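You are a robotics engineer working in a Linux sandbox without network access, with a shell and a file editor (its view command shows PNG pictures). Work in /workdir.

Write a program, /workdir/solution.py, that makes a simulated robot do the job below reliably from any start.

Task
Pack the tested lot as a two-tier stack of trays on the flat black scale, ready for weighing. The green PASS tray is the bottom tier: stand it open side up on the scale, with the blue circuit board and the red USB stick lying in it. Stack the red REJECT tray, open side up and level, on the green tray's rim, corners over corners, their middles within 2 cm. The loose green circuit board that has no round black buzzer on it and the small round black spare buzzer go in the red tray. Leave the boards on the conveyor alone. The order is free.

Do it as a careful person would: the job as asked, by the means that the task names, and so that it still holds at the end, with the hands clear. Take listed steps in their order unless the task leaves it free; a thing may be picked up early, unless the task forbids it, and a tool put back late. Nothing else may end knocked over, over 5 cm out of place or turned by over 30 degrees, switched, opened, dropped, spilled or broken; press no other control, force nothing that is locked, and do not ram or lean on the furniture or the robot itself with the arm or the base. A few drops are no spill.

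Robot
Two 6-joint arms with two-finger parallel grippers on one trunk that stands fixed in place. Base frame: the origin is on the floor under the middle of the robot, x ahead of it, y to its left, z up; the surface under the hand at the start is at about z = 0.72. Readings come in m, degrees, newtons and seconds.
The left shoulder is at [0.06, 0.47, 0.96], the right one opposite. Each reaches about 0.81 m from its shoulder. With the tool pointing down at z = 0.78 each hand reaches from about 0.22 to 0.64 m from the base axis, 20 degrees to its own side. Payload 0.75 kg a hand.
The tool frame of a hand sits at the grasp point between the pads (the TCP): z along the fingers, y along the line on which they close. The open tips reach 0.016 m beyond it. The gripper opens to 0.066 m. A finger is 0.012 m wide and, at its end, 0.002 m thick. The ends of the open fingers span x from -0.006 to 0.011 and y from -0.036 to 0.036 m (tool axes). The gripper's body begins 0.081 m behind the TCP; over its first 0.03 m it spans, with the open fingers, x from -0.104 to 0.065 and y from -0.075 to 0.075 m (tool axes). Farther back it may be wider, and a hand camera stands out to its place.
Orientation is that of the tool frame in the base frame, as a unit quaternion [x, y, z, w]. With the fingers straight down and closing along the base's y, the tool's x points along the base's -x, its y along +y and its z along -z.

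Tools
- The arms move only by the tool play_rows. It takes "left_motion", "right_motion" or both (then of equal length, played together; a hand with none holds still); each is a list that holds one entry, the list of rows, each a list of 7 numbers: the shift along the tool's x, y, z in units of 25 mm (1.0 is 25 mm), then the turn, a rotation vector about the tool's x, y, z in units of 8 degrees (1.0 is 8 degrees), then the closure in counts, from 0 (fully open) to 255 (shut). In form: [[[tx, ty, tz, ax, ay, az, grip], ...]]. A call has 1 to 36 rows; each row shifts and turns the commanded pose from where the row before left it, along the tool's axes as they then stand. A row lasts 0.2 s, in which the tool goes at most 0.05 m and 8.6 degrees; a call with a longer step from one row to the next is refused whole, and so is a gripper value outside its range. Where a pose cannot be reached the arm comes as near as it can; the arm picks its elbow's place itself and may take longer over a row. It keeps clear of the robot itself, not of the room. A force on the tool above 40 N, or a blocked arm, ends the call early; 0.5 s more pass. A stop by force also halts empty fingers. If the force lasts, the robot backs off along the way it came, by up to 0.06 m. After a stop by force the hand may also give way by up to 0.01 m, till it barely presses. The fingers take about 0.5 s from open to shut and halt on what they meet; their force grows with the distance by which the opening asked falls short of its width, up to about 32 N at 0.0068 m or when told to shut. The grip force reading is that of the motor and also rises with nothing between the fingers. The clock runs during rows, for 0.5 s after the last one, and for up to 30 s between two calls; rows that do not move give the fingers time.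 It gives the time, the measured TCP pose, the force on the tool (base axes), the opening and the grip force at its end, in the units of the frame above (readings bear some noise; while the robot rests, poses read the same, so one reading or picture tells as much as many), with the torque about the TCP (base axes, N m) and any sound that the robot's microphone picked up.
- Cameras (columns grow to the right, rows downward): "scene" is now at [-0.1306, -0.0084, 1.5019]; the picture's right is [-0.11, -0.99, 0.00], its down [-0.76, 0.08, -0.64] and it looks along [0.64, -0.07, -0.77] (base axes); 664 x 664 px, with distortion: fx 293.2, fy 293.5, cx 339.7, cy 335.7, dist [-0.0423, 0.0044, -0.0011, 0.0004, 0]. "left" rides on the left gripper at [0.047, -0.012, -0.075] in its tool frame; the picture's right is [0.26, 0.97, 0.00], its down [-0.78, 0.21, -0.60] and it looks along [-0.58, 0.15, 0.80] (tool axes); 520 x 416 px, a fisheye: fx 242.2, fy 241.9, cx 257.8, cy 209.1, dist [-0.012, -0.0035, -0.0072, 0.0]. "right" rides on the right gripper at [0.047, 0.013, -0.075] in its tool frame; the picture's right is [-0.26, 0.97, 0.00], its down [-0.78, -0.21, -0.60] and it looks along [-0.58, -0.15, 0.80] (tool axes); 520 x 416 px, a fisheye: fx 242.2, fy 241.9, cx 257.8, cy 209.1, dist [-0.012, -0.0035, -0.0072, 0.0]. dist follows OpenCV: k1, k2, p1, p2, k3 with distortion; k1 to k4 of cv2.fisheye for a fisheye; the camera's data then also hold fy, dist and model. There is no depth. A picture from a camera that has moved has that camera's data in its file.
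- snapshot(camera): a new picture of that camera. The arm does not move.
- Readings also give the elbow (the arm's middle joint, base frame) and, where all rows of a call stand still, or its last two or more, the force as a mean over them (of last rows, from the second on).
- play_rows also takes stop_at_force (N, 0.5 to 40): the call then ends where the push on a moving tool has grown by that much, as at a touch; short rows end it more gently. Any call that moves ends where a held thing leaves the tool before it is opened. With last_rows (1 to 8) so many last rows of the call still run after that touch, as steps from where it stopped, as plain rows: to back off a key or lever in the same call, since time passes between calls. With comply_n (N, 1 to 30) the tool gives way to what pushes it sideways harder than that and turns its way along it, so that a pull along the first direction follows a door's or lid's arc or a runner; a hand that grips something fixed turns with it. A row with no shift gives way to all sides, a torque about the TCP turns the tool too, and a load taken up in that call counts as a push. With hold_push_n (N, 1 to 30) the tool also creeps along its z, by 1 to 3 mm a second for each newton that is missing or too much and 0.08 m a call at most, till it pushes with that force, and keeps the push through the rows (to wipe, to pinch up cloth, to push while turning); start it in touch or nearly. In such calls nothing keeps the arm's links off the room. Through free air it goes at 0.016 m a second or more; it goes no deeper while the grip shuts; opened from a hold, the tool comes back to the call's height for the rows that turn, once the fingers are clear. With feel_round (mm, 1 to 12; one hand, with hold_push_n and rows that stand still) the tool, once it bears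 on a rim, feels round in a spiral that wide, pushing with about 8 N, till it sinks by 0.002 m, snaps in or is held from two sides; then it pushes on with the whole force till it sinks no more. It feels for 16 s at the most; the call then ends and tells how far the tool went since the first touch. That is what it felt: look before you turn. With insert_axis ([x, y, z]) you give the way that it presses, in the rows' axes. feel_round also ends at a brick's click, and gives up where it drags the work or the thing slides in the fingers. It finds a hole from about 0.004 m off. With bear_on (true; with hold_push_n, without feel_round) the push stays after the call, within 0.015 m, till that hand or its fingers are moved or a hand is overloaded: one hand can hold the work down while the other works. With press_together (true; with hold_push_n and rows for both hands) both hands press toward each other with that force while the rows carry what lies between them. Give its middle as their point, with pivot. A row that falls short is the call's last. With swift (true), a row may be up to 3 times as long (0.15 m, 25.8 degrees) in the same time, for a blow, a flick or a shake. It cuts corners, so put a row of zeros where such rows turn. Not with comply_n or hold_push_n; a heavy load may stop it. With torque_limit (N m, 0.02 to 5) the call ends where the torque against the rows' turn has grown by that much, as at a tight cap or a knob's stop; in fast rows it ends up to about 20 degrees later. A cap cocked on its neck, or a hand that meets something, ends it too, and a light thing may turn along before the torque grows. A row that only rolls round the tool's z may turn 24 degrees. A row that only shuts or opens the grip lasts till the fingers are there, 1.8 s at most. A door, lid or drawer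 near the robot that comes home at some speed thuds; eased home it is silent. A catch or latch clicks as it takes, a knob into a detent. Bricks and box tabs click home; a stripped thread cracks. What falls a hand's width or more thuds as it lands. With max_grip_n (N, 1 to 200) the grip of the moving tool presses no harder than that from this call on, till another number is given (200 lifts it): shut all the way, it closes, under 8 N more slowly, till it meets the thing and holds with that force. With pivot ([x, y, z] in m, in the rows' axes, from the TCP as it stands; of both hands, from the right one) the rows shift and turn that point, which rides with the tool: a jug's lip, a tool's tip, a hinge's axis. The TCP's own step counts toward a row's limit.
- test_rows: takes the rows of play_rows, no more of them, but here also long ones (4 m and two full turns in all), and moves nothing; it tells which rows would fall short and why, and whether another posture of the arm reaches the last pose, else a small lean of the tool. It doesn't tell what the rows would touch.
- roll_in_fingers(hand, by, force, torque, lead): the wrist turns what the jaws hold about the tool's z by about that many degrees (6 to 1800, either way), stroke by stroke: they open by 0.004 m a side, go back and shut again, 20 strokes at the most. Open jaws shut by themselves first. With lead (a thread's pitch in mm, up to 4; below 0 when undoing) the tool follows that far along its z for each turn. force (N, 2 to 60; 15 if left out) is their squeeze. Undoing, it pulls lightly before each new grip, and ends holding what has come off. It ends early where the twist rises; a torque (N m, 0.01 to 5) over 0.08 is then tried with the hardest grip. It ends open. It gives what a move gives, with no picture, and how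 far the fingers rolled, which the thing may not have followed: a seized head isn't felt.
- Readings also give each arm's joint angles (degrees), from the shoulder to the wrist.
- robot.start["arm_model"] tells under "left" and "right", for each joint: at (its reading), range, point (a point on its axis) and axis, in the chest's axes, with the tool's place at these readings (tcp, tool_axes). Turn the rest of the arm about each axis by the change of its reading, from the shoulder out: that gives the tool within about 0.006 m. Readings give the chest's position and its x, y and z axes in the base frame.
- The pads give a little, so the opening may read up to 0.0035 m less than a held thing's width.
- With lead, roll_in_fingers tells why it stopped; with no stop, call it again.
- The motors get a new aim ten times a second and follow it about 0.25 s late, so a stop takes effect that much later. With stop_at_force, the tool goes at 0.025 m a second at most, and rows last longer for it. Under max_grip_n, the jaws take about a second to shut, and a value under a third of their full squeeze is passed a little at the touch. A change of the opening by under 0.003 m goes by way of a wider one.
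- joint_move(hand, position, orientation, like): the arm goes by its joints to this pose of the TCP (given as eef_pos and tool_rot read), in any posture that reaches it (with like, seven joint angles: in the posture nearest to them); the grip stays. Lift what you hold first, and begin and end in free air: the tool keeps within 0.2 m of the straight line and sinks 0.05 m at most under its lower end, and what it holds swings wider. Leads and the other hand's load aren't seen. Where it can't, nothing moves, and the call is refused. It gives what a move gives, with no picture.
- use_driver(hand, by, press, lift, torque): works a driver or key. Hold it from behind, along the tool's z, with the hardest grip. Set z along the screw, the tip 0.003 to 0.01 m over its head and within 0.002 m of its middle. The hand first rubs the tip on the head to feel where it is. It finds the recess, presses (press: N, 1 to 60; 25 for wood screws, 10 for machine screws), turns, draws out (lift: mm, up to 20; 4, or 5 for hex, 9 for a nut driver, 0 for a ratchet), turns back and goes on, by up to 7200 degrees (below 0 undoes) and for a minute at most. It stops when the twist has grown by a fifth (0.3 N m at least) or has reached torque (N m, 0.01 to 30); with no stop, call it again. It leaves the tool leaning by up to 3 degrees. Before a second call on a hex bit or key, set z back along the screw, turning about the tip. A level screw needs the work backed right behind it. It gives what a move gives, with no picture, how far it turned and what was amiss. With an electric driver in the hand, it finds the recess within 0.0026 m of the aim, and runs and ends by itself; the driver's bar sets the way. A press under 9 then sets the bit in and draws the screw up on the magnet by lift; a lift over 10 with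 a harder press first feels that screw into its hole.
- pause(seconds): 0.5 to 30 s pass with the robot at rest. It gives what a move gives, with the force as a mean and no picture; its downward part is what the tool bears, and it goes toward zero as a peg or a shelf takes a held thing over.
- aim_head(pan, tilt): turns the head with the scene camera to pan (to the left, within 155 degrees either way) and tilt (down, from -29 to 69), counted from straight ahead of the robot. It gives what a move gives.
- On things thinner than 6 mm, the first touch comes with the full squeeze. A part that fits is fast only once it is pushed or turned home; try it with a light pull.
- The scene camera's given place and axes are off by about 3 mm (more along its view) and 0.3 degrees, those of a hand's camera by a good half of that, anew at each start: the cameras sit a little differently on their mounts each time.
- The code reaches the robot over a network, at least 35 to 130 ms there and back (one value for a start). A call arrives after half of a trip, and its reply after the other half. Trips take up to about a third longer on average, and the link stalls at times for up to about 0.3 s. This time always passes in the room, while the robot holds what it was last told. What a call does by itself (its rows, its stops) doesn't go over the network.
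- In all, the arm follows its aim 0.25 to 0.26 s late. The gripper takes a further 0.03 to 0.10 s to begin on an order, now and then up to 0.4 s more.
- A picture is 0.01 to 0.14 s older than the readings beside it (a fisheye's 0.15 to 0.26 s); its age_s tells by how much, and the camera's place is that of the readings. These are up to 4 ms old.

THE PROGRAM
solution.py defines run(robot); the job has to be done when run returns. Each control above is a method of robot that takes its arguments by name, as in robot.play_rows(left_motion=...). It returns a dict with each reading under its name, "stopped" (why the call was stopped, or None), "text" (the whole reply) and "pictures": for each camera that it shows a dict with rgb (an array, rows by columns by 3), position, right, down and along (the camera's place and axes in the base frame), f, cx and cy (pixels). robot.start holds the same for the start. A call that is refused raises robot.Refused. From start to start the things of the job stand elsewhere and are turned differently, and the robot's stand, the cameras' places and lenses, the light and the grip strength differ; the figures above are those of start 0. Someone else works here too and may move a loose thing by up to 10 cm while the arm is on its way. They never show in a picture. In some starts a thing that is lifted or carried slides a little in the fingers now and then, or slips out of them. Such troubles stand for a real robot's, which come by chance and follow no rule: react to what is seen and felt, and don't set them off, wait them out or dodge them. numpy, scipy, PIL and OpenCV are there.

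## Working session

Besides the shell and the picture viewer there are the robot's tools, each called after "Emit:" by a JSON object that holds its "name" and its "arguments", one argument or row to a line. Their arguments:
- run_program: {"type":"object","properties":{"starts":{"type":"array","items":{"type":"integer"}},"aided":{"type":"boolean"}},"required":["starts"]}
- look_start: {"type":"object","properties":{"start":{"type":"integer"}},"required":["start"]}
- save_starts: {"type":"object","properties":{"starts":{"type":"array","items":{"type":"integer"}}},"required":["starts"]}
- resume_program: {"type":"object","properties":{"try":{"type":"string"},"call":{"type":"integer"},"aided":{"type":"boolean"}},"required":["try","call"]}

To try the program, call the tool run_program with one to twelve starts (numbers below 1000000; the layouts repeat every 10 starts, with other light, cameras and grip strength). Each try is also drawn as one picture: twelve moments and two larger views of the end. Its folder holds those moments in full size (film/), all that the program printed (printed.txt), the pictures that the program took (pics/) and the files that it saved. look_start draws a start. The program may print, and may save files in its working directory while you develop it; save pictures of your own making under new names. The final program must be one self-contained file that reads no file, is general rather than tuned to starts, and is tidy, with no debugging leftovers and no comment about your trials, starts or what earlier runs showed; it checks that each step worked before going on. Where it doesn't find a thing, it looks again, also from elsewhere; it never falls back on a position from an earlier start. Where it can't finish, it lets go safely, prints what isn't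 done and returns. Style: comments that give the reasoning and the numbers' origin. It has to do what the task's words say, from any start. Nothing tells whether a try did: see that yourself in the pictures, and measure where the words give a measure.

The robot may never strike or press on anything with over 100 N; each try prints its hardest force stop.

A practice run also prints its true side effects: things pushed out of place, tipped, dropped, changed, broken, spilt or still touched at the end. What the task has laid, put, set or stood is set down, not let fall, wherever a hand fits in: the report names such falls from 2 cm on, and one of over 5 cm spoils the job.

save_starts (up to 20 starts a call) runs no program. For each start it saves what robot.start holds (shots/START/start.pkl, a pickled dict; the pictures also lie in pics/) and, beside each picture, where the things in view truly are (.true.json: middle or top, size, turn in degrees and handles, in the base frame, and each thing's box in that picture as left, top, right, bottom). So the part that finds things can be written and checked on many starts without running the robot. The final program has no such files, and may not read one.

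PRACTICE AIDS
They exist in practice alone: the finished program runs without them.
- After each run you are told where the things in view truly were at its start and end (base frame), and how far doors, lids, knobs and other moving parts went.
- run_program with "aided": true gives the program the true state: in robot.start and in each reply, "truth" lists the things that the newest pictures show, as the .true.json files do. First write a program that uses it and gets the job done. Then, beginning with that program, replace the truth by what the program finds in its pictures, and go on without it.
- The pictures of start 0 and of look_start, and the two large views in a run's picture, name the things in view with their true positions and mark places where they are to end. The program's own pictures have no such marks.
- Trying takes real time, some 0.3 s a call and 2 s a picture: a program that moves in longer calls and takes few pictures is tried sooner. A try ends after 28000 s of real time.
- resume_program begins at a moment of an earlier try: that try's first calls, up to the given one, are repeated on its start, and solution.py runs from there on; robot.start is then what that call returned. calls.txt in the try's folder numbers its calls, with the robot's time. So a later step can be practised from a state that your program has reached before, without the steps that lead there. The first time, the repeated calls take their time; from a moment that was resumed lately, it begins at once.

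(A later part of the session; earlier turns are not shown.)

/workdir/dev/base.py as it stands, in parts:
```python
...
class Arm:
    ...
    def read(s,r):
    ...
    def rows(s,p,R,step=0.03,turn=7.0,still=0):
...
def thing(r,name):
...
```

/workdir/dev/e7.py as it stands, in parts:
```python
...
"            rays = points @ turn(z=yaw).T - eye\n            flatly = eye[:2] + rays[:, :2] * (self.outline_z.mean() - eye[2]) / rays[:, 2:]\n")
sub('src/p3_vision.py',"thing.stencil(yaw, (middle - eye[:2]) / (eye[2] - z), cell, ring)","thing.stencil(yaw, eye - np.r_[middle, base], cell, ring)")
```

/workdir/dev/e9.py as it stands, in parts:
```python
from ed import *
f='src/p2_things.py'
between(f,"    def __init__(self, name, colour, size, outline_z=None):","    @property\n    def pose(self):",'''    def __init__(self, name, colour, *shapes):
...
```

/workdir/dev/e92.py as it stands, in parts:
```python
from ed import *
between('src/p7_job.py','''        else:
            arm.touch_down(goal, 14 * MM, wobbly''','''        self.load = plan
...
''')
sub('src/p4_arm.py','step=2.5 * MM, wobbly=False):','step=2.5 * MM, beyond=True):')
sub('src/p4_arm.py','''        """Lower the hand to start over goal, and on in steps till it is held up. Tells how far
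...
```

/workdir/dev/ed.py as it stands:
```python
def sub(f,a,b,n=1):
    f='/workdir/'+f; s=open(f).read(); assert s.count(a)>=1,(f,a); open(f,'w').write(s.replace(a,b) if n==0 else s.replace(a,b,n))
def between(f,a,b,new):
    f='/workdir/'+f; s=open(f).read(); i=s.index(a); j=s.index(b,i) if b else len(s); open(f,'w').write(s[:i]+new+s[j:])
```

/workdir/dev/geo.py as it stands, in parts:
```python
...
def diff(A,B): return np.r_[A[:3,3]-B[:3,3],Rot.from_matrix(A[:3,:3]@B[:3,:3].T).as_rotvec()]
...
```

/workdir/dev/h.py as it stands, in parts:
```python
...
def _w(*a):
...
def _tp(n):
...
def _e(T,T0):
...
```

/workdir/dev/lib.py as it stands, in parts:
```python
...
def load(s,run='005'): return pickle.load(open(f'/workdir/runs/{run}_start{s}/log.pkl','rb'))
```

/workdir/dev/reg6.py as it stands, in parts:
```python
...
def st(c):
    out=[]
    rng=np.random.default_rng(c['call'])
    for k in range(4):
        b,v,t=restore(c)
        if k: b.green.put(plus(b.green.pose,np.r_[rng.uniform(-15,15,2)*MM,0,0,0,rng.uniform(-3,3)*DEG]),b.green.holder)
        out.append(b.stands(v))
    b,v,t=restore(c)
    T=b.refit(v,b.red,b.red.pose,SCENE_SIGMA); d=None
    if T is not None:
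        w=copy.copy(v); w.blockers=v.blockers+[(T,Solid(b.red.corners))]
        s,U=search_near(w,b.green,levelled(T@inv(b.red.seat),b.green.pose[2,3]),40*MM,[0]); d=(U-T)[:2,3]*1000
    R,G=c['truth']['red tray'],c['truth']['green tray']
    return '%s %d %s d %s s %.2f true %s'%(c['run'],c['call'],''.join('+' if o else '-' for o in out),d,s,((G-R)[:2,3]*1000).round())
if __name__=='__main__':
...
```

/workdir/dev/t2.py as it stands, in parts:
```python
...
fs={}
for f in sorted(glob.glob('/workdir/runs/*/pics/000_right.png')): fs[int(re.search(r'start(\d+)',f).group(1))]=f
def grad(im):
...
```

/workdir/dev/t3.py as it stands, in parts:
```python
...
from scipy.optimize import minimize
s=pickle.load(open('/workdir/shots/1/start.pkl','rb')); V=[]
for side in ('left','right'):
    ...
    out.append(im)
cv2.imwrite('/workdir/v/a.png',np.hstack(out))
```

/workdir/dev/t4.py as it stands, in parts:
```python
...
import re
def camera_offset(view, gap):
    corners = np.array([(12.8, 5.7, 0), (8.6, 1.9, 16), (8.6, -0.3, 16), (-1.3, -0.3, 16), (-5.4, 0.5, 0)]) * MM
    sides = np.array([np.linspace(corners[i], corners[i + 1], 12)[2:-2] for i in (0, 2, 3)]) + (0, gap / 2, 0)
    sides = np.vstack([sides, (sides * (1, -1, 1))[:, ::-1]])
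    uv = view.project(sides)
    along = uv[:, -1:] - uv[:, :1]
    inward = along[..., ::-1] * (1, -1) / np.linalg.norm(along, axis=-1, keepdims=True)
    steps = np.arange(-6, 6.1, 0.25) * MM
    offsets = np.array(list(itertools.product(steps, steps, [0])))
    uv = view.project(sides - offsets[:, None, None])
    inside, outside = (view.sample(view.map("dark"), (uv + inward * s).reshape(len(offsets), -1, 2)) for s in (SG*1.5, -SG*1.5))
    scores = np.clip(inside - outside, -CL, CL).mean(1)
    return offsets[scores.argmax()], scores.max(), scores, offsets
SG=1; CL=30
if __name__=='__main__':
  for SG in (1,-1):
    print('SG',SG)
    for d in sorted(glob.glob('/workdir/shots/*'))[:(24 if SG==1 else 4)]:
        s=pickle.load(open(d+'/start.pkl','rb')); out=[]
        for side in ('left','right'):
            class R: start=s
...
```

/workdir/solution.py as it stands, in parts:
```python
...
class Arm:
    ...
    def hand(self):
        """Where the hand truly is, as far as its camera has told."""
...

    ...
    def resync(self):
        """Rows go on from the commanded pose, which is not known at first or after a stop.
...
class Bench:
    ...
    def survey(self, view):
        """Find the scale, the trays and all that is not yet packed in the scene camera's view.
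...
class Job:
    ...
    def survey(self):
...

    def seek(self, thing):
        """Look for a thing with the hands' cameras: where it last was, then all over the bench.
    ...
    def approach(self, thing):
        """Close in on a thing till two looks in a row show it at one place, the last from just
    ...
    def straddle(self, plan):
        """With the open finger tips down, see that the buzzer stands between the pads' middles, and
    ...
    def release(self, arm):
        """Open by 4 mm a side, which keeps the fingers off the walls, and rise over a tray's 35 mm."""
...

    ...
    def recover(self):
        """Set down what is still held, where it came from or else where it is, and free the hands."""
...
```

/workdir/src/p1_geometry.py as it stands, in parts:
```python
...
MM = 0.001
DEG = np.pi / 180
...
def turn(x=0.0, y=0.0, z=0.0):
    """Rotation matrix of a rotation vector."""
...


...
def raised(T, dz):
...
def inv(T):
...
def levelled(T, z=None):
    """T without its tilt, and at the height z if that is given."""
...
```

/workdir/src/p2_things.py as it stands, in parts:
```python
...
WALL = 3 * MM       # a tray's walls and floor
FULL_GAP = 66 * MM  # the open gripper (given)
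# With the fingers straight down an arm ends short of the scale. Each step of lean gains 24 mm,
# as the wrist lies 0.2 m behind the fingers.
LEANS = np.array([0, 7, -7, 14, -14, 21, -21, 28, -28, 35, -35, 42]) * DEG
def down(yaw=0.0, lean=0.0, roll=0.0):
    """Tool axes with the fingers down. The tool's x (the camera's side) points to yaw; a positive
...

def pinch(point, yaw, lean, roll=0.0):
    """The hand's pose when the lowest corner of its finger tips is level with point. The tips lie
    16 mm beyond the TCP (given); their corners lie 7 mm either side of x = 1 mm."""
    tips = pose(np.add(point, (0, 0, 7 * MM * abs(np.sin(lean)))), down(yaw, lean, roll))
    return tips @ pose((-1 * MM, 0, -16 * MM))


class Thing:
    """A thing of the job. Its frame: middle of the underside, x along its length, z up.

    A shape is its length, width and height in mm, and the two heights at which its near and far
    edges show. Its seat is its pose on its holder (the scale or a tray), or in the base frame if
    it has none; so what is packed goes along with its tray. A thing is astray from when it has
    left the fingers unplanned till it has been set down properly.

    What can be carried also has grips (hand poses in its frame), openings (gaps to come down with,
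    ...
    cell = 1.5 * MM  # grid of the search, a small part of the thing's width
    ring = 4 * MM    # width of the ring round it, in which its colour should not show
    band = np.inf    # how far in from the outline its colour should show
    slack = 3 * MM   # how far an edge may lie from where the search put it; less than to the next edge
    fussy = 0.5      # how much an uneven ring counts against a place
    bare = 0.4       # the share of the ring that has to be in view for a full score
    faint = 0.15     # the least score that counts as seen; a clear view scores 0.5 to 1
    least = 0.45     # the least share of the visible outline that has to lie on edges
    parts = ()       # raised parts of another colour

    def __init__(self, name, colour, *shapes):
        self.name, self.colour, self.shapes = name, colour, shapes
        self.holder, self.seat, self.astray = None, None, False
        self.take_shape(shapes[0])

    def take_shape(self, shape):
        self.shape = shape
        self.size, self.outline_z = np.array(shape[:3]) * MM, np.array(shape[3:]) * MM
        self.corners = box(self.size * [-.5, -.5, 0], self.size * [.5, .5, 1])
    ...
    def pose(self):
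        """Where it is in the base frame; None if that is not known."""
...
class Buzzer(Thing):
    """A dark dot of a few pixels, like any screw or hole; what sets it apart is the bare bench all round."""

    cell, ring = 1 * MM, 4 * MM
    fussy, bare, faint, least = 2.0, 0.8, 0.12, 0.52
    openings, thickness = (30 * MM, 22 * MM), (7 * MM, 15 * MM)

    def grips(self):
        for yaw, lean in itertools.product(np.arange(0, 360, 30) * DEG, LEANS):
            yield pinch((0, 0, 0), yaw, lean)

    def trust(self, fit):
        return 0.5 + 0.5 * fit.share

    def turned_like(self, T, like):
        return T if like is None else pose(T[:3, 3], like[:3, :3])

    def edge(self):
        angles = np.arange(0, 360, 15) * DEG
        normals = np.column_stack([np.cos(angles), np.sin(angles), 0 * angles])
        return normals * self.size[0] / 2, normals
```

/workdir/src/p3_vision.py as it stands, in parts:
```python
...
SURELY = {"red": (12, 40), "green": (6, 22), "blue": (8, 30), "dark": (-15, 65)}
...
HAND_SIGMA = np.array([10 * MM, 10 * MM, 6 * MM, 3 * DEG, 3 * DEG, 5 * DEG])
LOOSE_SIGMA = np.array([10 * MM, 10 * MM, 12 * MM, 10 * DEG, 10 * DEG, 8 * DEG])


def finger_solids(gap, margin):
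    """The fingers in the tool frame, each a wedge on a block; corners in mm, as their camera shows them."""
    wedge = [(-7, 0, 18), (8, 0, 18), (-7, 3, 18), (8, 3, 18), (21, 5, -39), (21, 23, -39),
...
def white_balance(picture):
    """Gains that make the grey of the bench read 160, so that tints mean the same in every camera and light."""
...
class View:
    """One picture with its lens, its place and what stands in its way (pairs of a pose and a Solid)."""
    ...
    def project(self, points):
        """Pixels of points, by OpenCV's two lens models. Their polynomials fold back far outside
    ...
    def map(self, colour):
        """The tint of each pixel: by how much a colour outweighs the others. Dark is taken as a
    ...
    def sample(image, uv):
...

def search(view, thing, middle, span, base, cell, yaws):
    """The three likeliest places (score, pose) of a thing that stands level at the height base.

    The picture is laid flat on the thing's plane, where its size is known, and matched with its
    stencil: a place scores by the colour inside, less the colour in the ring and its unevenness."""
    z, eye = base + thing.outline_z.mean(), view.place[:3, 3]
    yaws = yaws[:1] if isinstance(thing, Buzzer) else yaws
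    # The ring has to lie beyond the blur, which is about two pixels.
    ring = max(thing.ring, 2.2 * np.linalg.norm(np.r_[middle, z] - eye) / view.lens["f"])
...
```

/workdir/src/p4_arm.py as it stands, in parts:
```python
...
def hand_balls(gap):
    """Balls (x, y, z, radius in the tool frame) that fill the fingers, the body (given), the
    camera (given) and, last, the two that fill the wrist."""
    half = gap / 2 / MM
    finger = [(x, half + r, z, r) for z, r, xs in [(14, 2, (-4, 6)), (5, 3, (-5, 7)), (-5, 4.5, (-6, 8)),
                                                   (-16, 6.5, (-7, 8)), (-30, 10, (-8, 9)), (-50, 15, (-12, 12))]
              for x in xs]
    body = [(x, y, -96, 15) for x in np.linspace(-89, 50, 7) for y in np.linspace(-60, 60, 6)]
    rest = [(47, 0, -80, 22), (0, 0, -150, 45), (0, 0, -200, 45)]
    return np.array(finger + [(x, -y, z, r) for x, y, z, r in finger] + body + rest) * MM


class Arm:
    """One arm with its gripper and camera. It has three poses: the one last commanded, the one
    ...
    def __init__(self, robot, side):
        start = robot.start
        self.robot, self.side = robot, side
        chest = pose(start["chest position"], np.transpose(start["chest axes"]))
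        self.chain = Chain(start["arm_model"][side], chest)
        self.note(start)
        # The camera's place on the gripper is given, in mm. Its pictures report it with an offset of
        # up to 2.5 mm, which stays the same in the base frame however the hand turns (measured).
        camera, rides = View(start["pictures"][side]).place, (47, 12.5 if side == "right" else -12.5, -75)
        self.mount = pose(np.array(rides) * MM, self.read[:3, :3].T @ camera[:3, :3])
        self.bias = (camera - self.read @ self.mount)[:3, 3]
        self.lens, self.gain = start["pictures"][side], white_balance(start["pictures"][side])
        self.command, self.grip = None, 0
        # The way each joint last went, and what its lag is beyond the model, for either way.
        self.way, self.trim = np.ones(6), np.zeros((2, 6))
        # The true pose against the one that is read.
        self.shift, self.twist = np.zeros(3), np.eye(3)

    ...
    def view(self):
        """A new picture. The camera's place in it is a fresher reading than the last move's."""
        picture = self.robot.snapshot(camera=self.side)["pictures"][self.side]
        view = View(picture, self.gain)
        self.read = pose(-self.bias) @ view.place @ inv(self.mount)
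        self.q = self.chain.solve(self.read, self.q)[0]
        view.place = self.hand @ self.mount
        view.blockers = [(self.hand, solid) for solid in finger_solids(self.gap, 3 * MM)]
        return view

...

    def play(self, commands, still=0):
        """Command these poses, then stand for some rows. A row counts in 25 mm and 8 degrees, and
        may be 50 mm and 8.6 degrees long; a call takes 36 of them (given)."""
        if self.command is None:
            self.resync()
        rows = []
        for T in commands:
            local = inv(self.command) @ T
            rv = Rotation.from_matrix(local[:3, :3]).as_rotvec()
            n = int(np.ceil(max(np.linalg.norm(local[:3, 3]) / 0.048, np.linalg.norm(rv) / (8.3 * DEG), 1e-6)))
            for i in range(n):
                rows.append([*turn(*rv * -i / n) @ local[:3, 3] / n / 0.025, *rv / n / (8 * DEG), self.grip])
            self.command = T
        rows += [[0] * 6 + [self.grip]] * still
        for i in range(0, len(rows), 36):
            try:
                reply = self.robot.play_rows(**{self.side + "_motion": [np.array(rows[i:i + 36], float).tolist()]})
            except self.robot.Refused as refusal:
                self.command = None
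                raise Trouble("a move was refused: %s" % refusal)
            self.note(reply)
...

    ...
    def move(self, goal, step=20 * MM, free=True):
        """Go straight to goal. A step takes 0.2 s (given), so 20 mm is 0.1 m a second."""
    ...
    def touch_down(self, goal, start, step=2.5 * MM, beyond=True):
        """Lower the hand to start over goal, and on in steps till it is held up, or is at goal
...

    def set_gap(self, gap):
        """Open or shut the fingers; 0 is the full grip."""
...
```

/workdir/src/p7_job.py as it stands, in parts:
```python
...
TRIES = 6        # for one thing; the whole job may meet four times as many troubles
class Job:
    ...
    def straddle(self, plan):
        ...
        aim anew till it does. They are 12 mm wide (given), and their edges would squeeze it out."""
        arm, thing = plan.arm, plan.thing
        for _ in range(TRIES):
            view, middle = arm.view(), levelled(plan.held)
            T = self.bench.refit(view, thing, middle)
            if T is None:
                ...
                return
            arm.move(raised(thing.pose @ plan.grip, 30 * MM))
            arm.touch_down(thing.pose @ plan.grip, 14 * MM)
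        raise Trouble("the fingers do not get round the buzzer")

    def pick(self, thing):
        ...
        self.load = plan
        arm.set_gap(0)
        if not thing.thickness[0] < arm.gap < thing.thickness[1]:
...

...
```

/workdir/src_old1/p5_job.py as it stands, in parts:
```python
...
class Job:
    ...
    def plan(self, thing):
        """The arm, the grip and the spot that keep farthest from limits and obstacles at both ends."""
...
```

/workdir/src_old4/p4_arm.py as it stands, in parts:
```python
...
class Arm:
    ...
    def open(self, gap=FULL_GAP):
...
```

```bash
cd /workdir/dev && cat > e50.py <<'E'
from ed import *
between('src/p2_things.py','def pinch(','class Thing:','''def pinch(point, yaw, lean, roll=0.0):
    """The hand's pose when the lowest corner of its finger tips is level with point. The tips lie
    16 mm beyond the TCP and are 12 mm wide (given); their middle is at x = 3 mm (see FINGER_TIP)."""
    tips = pose(np.add(point, (0, 0, 6 * MM * abs(np.sin(lean)))), down(yaw, lean, roll))
    return tips @ pose((-3 * MM, 0, -16 * MM))


''')
sub('src/p2_things.py','''    parts = ()       # raised parts of another colour
''','''    parts = ()       # raised parts of another colour
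    squeeze = FULL_SQUEEZE
''')
sub('src/p2_things.py','''FULL_GAP = 66 * MM  # the open gripper (given)
''','''FULL_GAP = 66 * MM  # the open gripper (given)
FULL_SQUEEZE = 200  # newtons; this value lifts any limit on the grip (given)
''')
sub('src/p2_things.py','''    openings, thickness = (30 * MM, 22 * MM), (7 * MM, 15 * MM)

    def grips(self):
        for yaw, lean in itertools.product(np.arange(0, 360, 30) * DEG, LEANS):
            yield pinch((0, 0, 0), yaw, lean)
''','''    openings, thickness = (30 * MM, 22 * MM), (7 * MM, 15 * MM)
    squeeze = 6  # ample for its few grams; the full 32 N can shoot so round a thing across the bench

    def grips(self):
        """Leaning tips are set back, so that the pads' middles cross it at half its height."""
        for yaw, lean in itertools.product(np.arange(0, 360, 30) * DEG, LEANS):
            yield pinch(turn(z=yaw)[:, 0] * -3 * MM * np.sin(lean), yaw, lean)
''')
sub('src/p3_vision.py','''LOOSE_SIGMA = np.array([10 * MM, 10 * MM, 12 * MM, 10 * DEG, 10 * DEG, 8 * DEG])
''','''LOOSE_SIGMA = np.array([10 * MM, 10 * MM, 12 * MM, 10 * DEG, 10 * DEG, 8 * DEG])
# Three sides of a finger tip's outline as its camera shows it, in the tool frame, with y counted from its pad.
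FINGER_TIP = np.array([((12.8, 5.7, 0), (8.6, 1.9, 16)), ((8.6, -0.3, 16), (-1.3, -0.3, 16)),
                       ((-1.3, -0.3, 16), (-5.4, 0.5, 0))]) * MM
''')
sub('src/p3_vision.py','''def search(view, thing''','''def camera_offset(view, gap):
    """How far a hand's camera sits from its place in the view, which is counted in the tool frame.

    It is off by about 2 mm (given), a third of the buzzer's width. So of all shifts up to three
    times that, the one is taken that lays the outline of the black finger tips on dark edges."""
    sides = np.linspace(FINGER_TIP[:, 0], FINGER_TIP[:, 1], 12, axis=1)[:, 2:-2] + (0, gap / 2, 0)
    sides = np.vstack([sides, sides[:, ::-1] * (1, -1, 1)])
    along = np.diff(view.project(sides[:, [0, -1]]), axis=1)
    inward = along[..., ::-1] * (1, -1) / np.linalg.norm(along, axis=-1, keepdims=True)
    steps = np.arange(-6, 6.1, 0.25) * MM
    shifts = np.array(list(itertools.product(steps, steps, [0])))
    uv = view.project(sides - shifts[:, None, None])
    inside, outside = (view.sample(view.map("dark"), (uv + inward * pixels).reshape(len(shifts), -1, 2))
                       for pixels in (1.5, -1.5))
    scores = np.tanh((inside - outside) / SURELY["dark"][1]).mean(1)
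    # Before something as dark as they are, the tips show no edges and the given place has to do.
    return shifts[scores.argmax()] * (scores.max() > 0.25)


def search(view, thing''')
between('src/p4_arm.py',"        # The camera's place on the gripper is given","        self.command, self.grip = None, 0",'''        # The camera's place on the gripper is given, in mm. Its pictures report it with an offset of
        # up to 2.5 mm, which stays the same in the base frame however the hand turns (measured).
        self.lens, self.gain = start["pictures"][side], white_balance(start["pictures"][side])
        camera, rides = View(self.lens).place, (47, 12.5 if side == "right" else -12.5, -75)
        self.given_mount = pose(np.array(rides) * MM, self.read[:3, :3].T @ camera[:3, :3])
        self.bias = (camera - self.read @ self.given_mount)[:3, 3]
        self.mount = pose(camera_offset(View(self.lens, self.gain, self.given_mount), self.gap)) @ self.given_mount
''')
sub('src/p4_arm.py','view.place @ inv(self.mount)','view.place @ inv(self.given_mount)')
sub('src/p4_arm.py','''[(14, 2, (-4, 6)), (5, 3, (-5, 7)), (-5, 4.5, (-6, 8)),
                                                   (-16, 6.5, (-7, 8)), (-30, 10, (-8, 9)), (-50, 15, (-12, 12))]''','''[(14, 2, (-1, 8)), (5, 3, (-3, 9)), (-5, 4.5, (-4, 10)),
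                                                   (-16, 6.5, (-6, 10)), (-30, 10, (-8, 10)), (-50, 15, (-12, 12))]''')
sub('src/p4_arm.py','def play(self, commands, still=0):','def play(self, commands, still=0, **options):')
sub('src/p4_arm.py','''            try:
                reply = self.robot.play_rows(**{self.side + "_motion": [np.array(rows[i:i + 36], float).tolist()]})
''','''            options[self.side + "_motion"] = [np.array(rows[i:i + 36], float).tolist()]
            try:
                reply = self.robot.play_rows(**options)
''')
between('src/p4_arm.py','    def set_gap(','','''    def set_gap(self, gap, squeeze=FULL_SQUEEZE):
        """Open the fingers, or with 0 shut them with at most that squeeze."""
        self.grip = int(np.clip(255 * (1 - gap / FULL_GAP), 0, 255))
        self.play([], still=2, max_grip_n=squeeze)
''')
sub('src/p7_job.py','arm.set_gap(0)','arm.set_gap(0, thing.squeeze)')
sub('src/p7_job.py','''        arm, thing = plan.arm, plan.thing
        for _ in range(TRIES):
            view, middle = arm.view(), levelled(plan.held)
''','''        arm, thing, aim = plan.arm, plan.thing, np.zeros(3)
        for _ in range(TRIES):
            view, middle = arm.view(), levelled(plan.held)
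            aim[:2] -= 0.5 * (middle - thing.pose)[:2, 3]  # half of the arm's own miss, as a part of it is chance
''')
sub('src/p7_job.py','''            arm.move(raised(thing.pose @ plan.grip, 30 * MM))
            arm.touch_down(thing.pose @ plan.grip, 14 * MM)
''','''            goal = pose(aim) @ thing.pose @ plan.grip
            arm.move(raised(goal, 30 * MM))
            arm.touch_down(goal, 14 * MM)
''')
E
python3 e50.py && cat > t5.py <<'E'
from lib import *
import re
fs={}
for f in sorted(glob.glob('/workdir/runs/*/pics/000_right.png')): fs[int(re.search(r'start(\d+)',f).group(1))]=f
s=pickle.load(open('/workdir/shots/1/start.pkl','rb'))
src=open('/workdir/src/p3_vision.py').read(); i=src.index('def camera_offset'); j=src.index('def search(')
exec(src[i:j].replace('camera_offset','co2').replace('return shifts[scores.argmax()] * (scores.max() > 0.25)','return shifts[scores.argmax()],scores.max(),scores[np.linalg.norm(shifts-shifts[scores.argmax()],axis=1)>2.5*MM].max()'))
for side in ('left','right'):
    class R: start=s
    a=Arm(R,side); out=[]
    for n,f in fs.items():
        f=f.replace('right',side); p=json.load(open(f[:-4]+'.json')); p=dict(p.get('camera',p)); p['rgb']=cv2.imread(f)[...,::-1].copy()
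        o,sc,far=co2(View(p,white_balance(p),a.given_mount),0.0658); out.append([n,*o[:2]*1000,sc*100,far*100])
    o=np.array(out); print(side,len(o),'mean',o[:,1:].mean(0),'sd',o[:,1:].std(0)); print(o[np.argsort(o[:,3])[:5]]); print(o[np.argsort(-np.hypot(o[:,1],o[:,2]))[:5]]); print(o[o[:,0]==41111])
E
time python3 t5.py
```

```text
left 188 mean [ 0.1  0.5 56.3 28.9] sd [1.2 1.2 9.7 3.5]
[[ 108.     2.    -3.5   31.9   29. ]
 [ 126.     1.2   -2.5   34.3   33.2]
 [1239.     0.8    0.8   37.4   29. ]
 [  36.     0.8    2.8   37.8   36.1]
 [ 140.    -1.     0.5   38.1   33.3]]
[[   87.     -2.3     4.     42.4    27. ]
 [  161.      0.      4.5    40.     30. ]
 [  108.      2.     -3.5    31.9    29. ]
 [41333.     -1.      3.8    48.6    25. ]
 [   51.      0.5     3.8    45.1    37.4]]
[[41111.      0.5     1.2    46.5    28.9]]
right 188 mean [ 0.1  0.1 58.6 29.3] sd [1.2 1.1 9.4 4.3]
[[150.   -0.2   2.3  37.6  35.8]
 [144.   -2.3   0.   40.4  28.7]
 [ 75.   -1.5  -1.2  41.3  33.8]
 [ 70.    0.5   0.   41.6  29.7]
 [ 71.    2.5   0.8  42.3  28.6]]
[[41555.     -3.     -1.5    53.8    38.5]
 [   73.     -2.8     1.8    43.8    37.1]
 [   99.      3.      1.2    51.2    29.3]
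 [   88.      3.      1.     68.1    28.3]
 [  162.     -0.8    -3.     74.3    31. ]]
[[41111.     -1.     -0.2    45.5    29.2]]
real	0m41.297s
user	0m36.672s
sys	0m5.191s
```

```bash
cd /workdir/dev && cat > t6.py <<'E'
from lib import *
import re
fs={}
for f in sorted(glob.glob('/workdir/runs/*/pics/000_right.png')): fs[int(re.search(r'start(\d+)',f).group(1))]=f
s=pickle.load(open('/workdir/shots/1/start.pkl','rb')); out=[]
for side,n in [('left',108),('left',126),('left',36),('left',161),('left',87),('right',150),('right',162),('right',41555)]:
    class R: start=s
    a=Arm(R,side); f=fs[n].replace('right',side); p=json.load(open(f[:-4]+'.json')); p=dict(p.get('camera',p)); p['rgb']=cv2.imread(f)[...,::-1].copy()
    o=camera_offset(View(p,white_balance(p),a.given_mount),0.0658); v=View(p,place=pose(o)@a.given_mount)
    im=cv2.resize(cv2.imread(f)[115:225,135:385],None,fx=3,fy=3,interpolation=cv2.INTER_CUBIC)
    for sg in (-1,1):
        for seg in FINGER_TIP:
            c=v.project((seg+(0,.0329,0))*(1,sg,1)); cv2.polylines(im,[np.int32(np.round((c-(135,115)+.5)*3-.5))],False,(0,0,255),1)
    cv2.putText(im,'%s %d %s'%(side,n,o*1000),(4,14),0,.5,(0,255,255),1); out.append(im)
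cv2.imwrite('/workdir/v/a.png',np.vstack([np.hstack(out[i:i+2]) for i in range(0,len(out),2)]))
E
python3 t6.py
```

```text
(no output)
```

View /workdir/v/a.png

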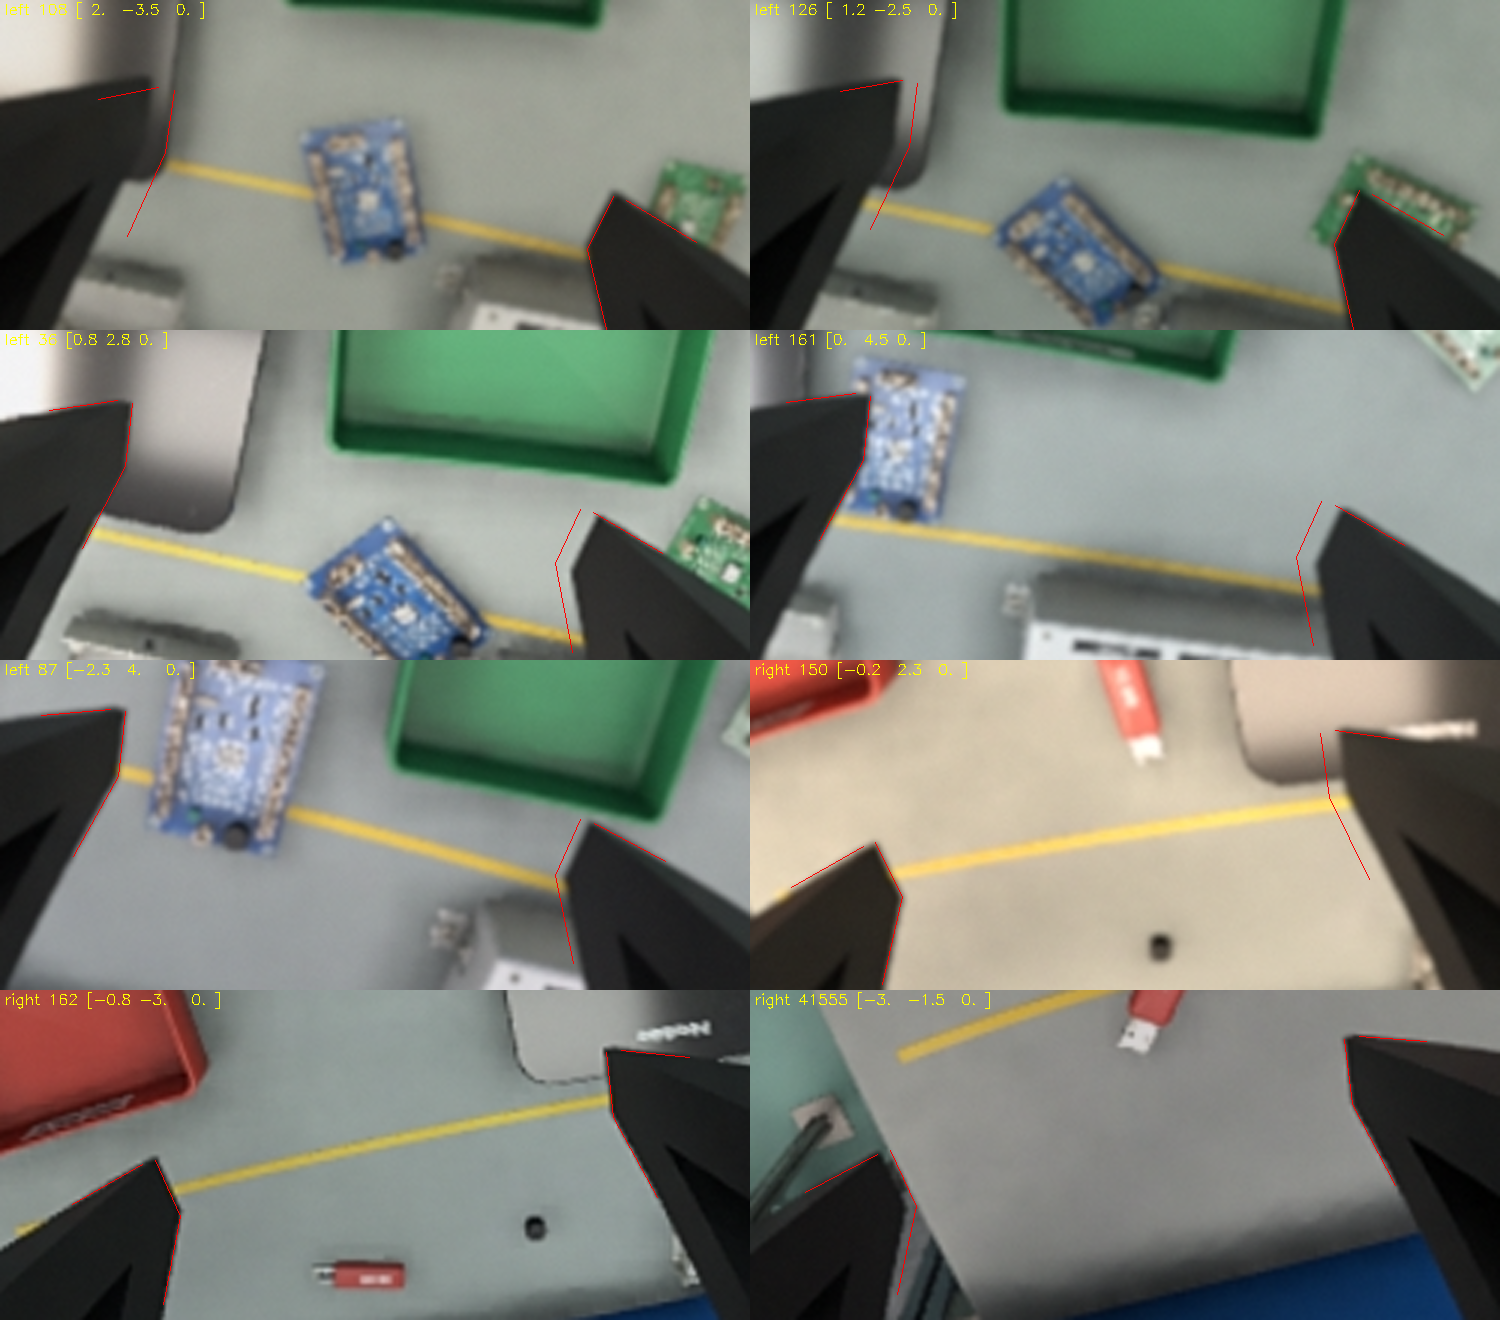

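```bash
cd /workdir/dev && python3 - <<'E'
from ed import *
sub('src/p3_vision.py','''    steps = np.arange(-6, 6.1, 0.25) * MM
    shifts = np.array(list(itertools.product(steps, steps, [0])))
''','''    shifts = np.array(list(itertools.product(np.linspace(-6, 6, 31) * MM, repeat=3)))
''')
E
sed -i 's/out.append(\[n,\*o\[:2\]\*1000/out.append([n,*o*1000/; s/np.argsort(o\[:,3\])/np.argsort(o[:,4])/; s/np.hypot(o\[:,1\],o\[:,2\])/np.linalg.norm(o[:,1:4],axis=1)/' t5.py && time python3 t5.py && python3 t6.py
```

```text
left 188 mean [-0.2  0.5  0.8 63.9 48.5] sd [1.3 1.1 1.8 5.4 4.1]
[[  108.     -0.4    -0.8     4.4    47.7    36.3]
 [ 1238.     -0.8     2.4     0.     50.8    42.1]
 [21209.      2.     -0.8    -1.2    51.     42.8]
 [32506.      0.4     0.      0.4    51.6    44.3]
 [41333.     -1.2     4.      1.6    52.4    41.1]]
[[161.   -1.6   3.2   4.8  56.7  42.5]
 [ 87.   -3.2   3.6   2.8  59.2  44.8]
 [ 58.   -2.8  -2.    4.   58.8  41.5]
 [ 36.   -0.8   2.    4.4  59.4  42.5]
 [135.   -0.4   0.8   4.8  63.6  43. ]]
[[41111.      0.      1.2     2.4    64.1    47.1]]
right 188 mean [-0.1  0.   0.7 65.6 50.4] sd [1.4 1.1 1.7 6.3 4.1]
[[   54.      0.8     1.2     0.     49.7    39.1]
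 [20643.     -0.4    -1.6     2.     50.7    41.1]
 [   53.      1.2     1.6    -0.4    51.     44.9]
 [   81.     -1.2     0.8     0.8    51.4    41.4]
 [  124.      0.     -0.4    -0.4    51.9    40.7]]
[[   73.     -4.      0.      4.     62.7    46.8]
 [   35.     -2.8     0.      4.8    64.2    47.7]
 [31400.     -4.     -1.2     3.6    66.5    49.5]
 [  150.     -1.6     0.4     4.8    57.7    47.7]
 [   65.     -2.4     1.6     4.     72.6    47.5]]
[[41111.     -1.6    -1.2     2.4    60.1    47.6]]
real	2m35.392s
user	1m52.373s
sys	0m46.926s
```

View /workdir/v/a.png

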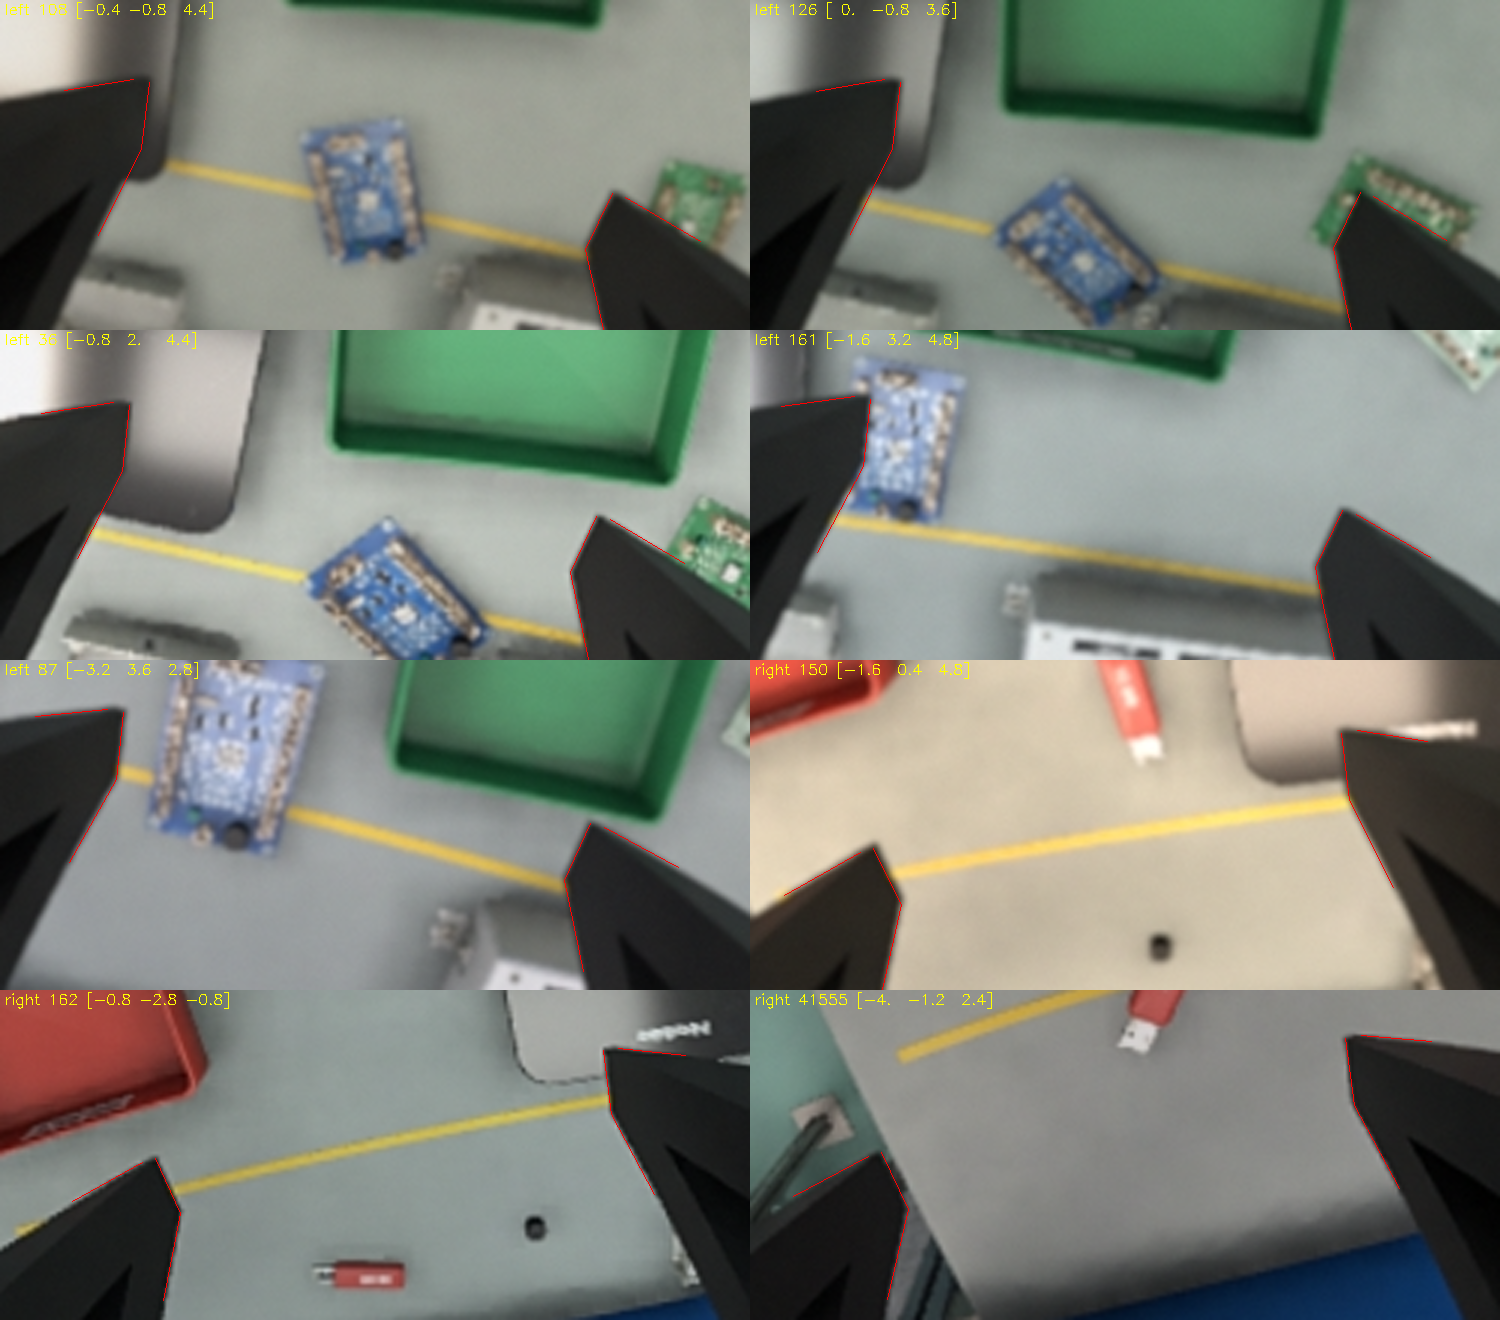

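```bash
cd /workdir/dev && python3 - <<'E'
from ed import *
between('src/p3_vision.py','FINGER_TIP = ','\n\n\ndef finger_solids','''FINGER_TIP = np.array([((12.8, 6, 0), (8.6, 2.2, 16)), ((8.6, 0, 16), (-1.3, 0, 16)),
                       ((-1.3, 0, 16), (-5.4, 0.8, 0))]) * MM''')
E
cat > buz2.py <<'E'

# ======== off-centre buzzer grips ========
def _work(j):
    j.robot.aim_head(pan=0,tilt=55)
    for a in j.arms: a.resync()
    _w('MOUNT',*[(a.mount-a.given_mount)[:3,3]*1000 for a in j.arms])
    t=j.bench.buzzer
    for dx,sq in _TESTS:
        try:
            j.survey()
            if t.pose is None or t.astray: j.seek(t); t.astray=False
            j.bench.misses.clear()
            p=j.approach(t); arm=p.arm
            arm.set_gap(p.opening); g0=p.grip
            p.grip=g0@pose((-dx*MM,0,0))
            arm.touch_down(t.pose@p.grip,14*MM); j.straddle(p)
            off=(t.pose-levelled(arm.hand@inv(g0)))[:3,3]@arm.hand[:3,:2]*1000
            arm.set_gap(0,sq); g=arm.gap; f=_LAST[0][arm.side+'_finger_force']; p.grip=inv(t.pose)@arm.hand
            arm.view(); n=_CALL[0]
            try:
                arm.move(raised(arm.hand,18*MM)); arm.play([],still=10)
            except Trouble: pass
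            g2=arm.gap; arm.view()
            _w('RESULT',arm.side,'lean %.0f'%(np.arcsin(-g0[2,0])/DEG),'want',dx,'off',off,'sq',sq,'force %.1f'%f,'gap %.1f -> %.1f'%(g*1000,g2*1000),'pic',n,'moved',_e(_tp('buzzer'),t.pose)[:3])
            if g2>0.007: arm.touch_down(t.pose@p.grip,12*MM)
            j.release(arm)
        except Trouble: j.recover()
Job.work=_work
_TESTS=[(0,6),(3,6),(-3,6),(5,6),(-5,6),(7,6),(-7,6)]
E
cd .. && cat src/p*.py dev/h.py dev/buz2.py > solution.py && python3 -m py_compile solution.py
```

```text
(no output)
```

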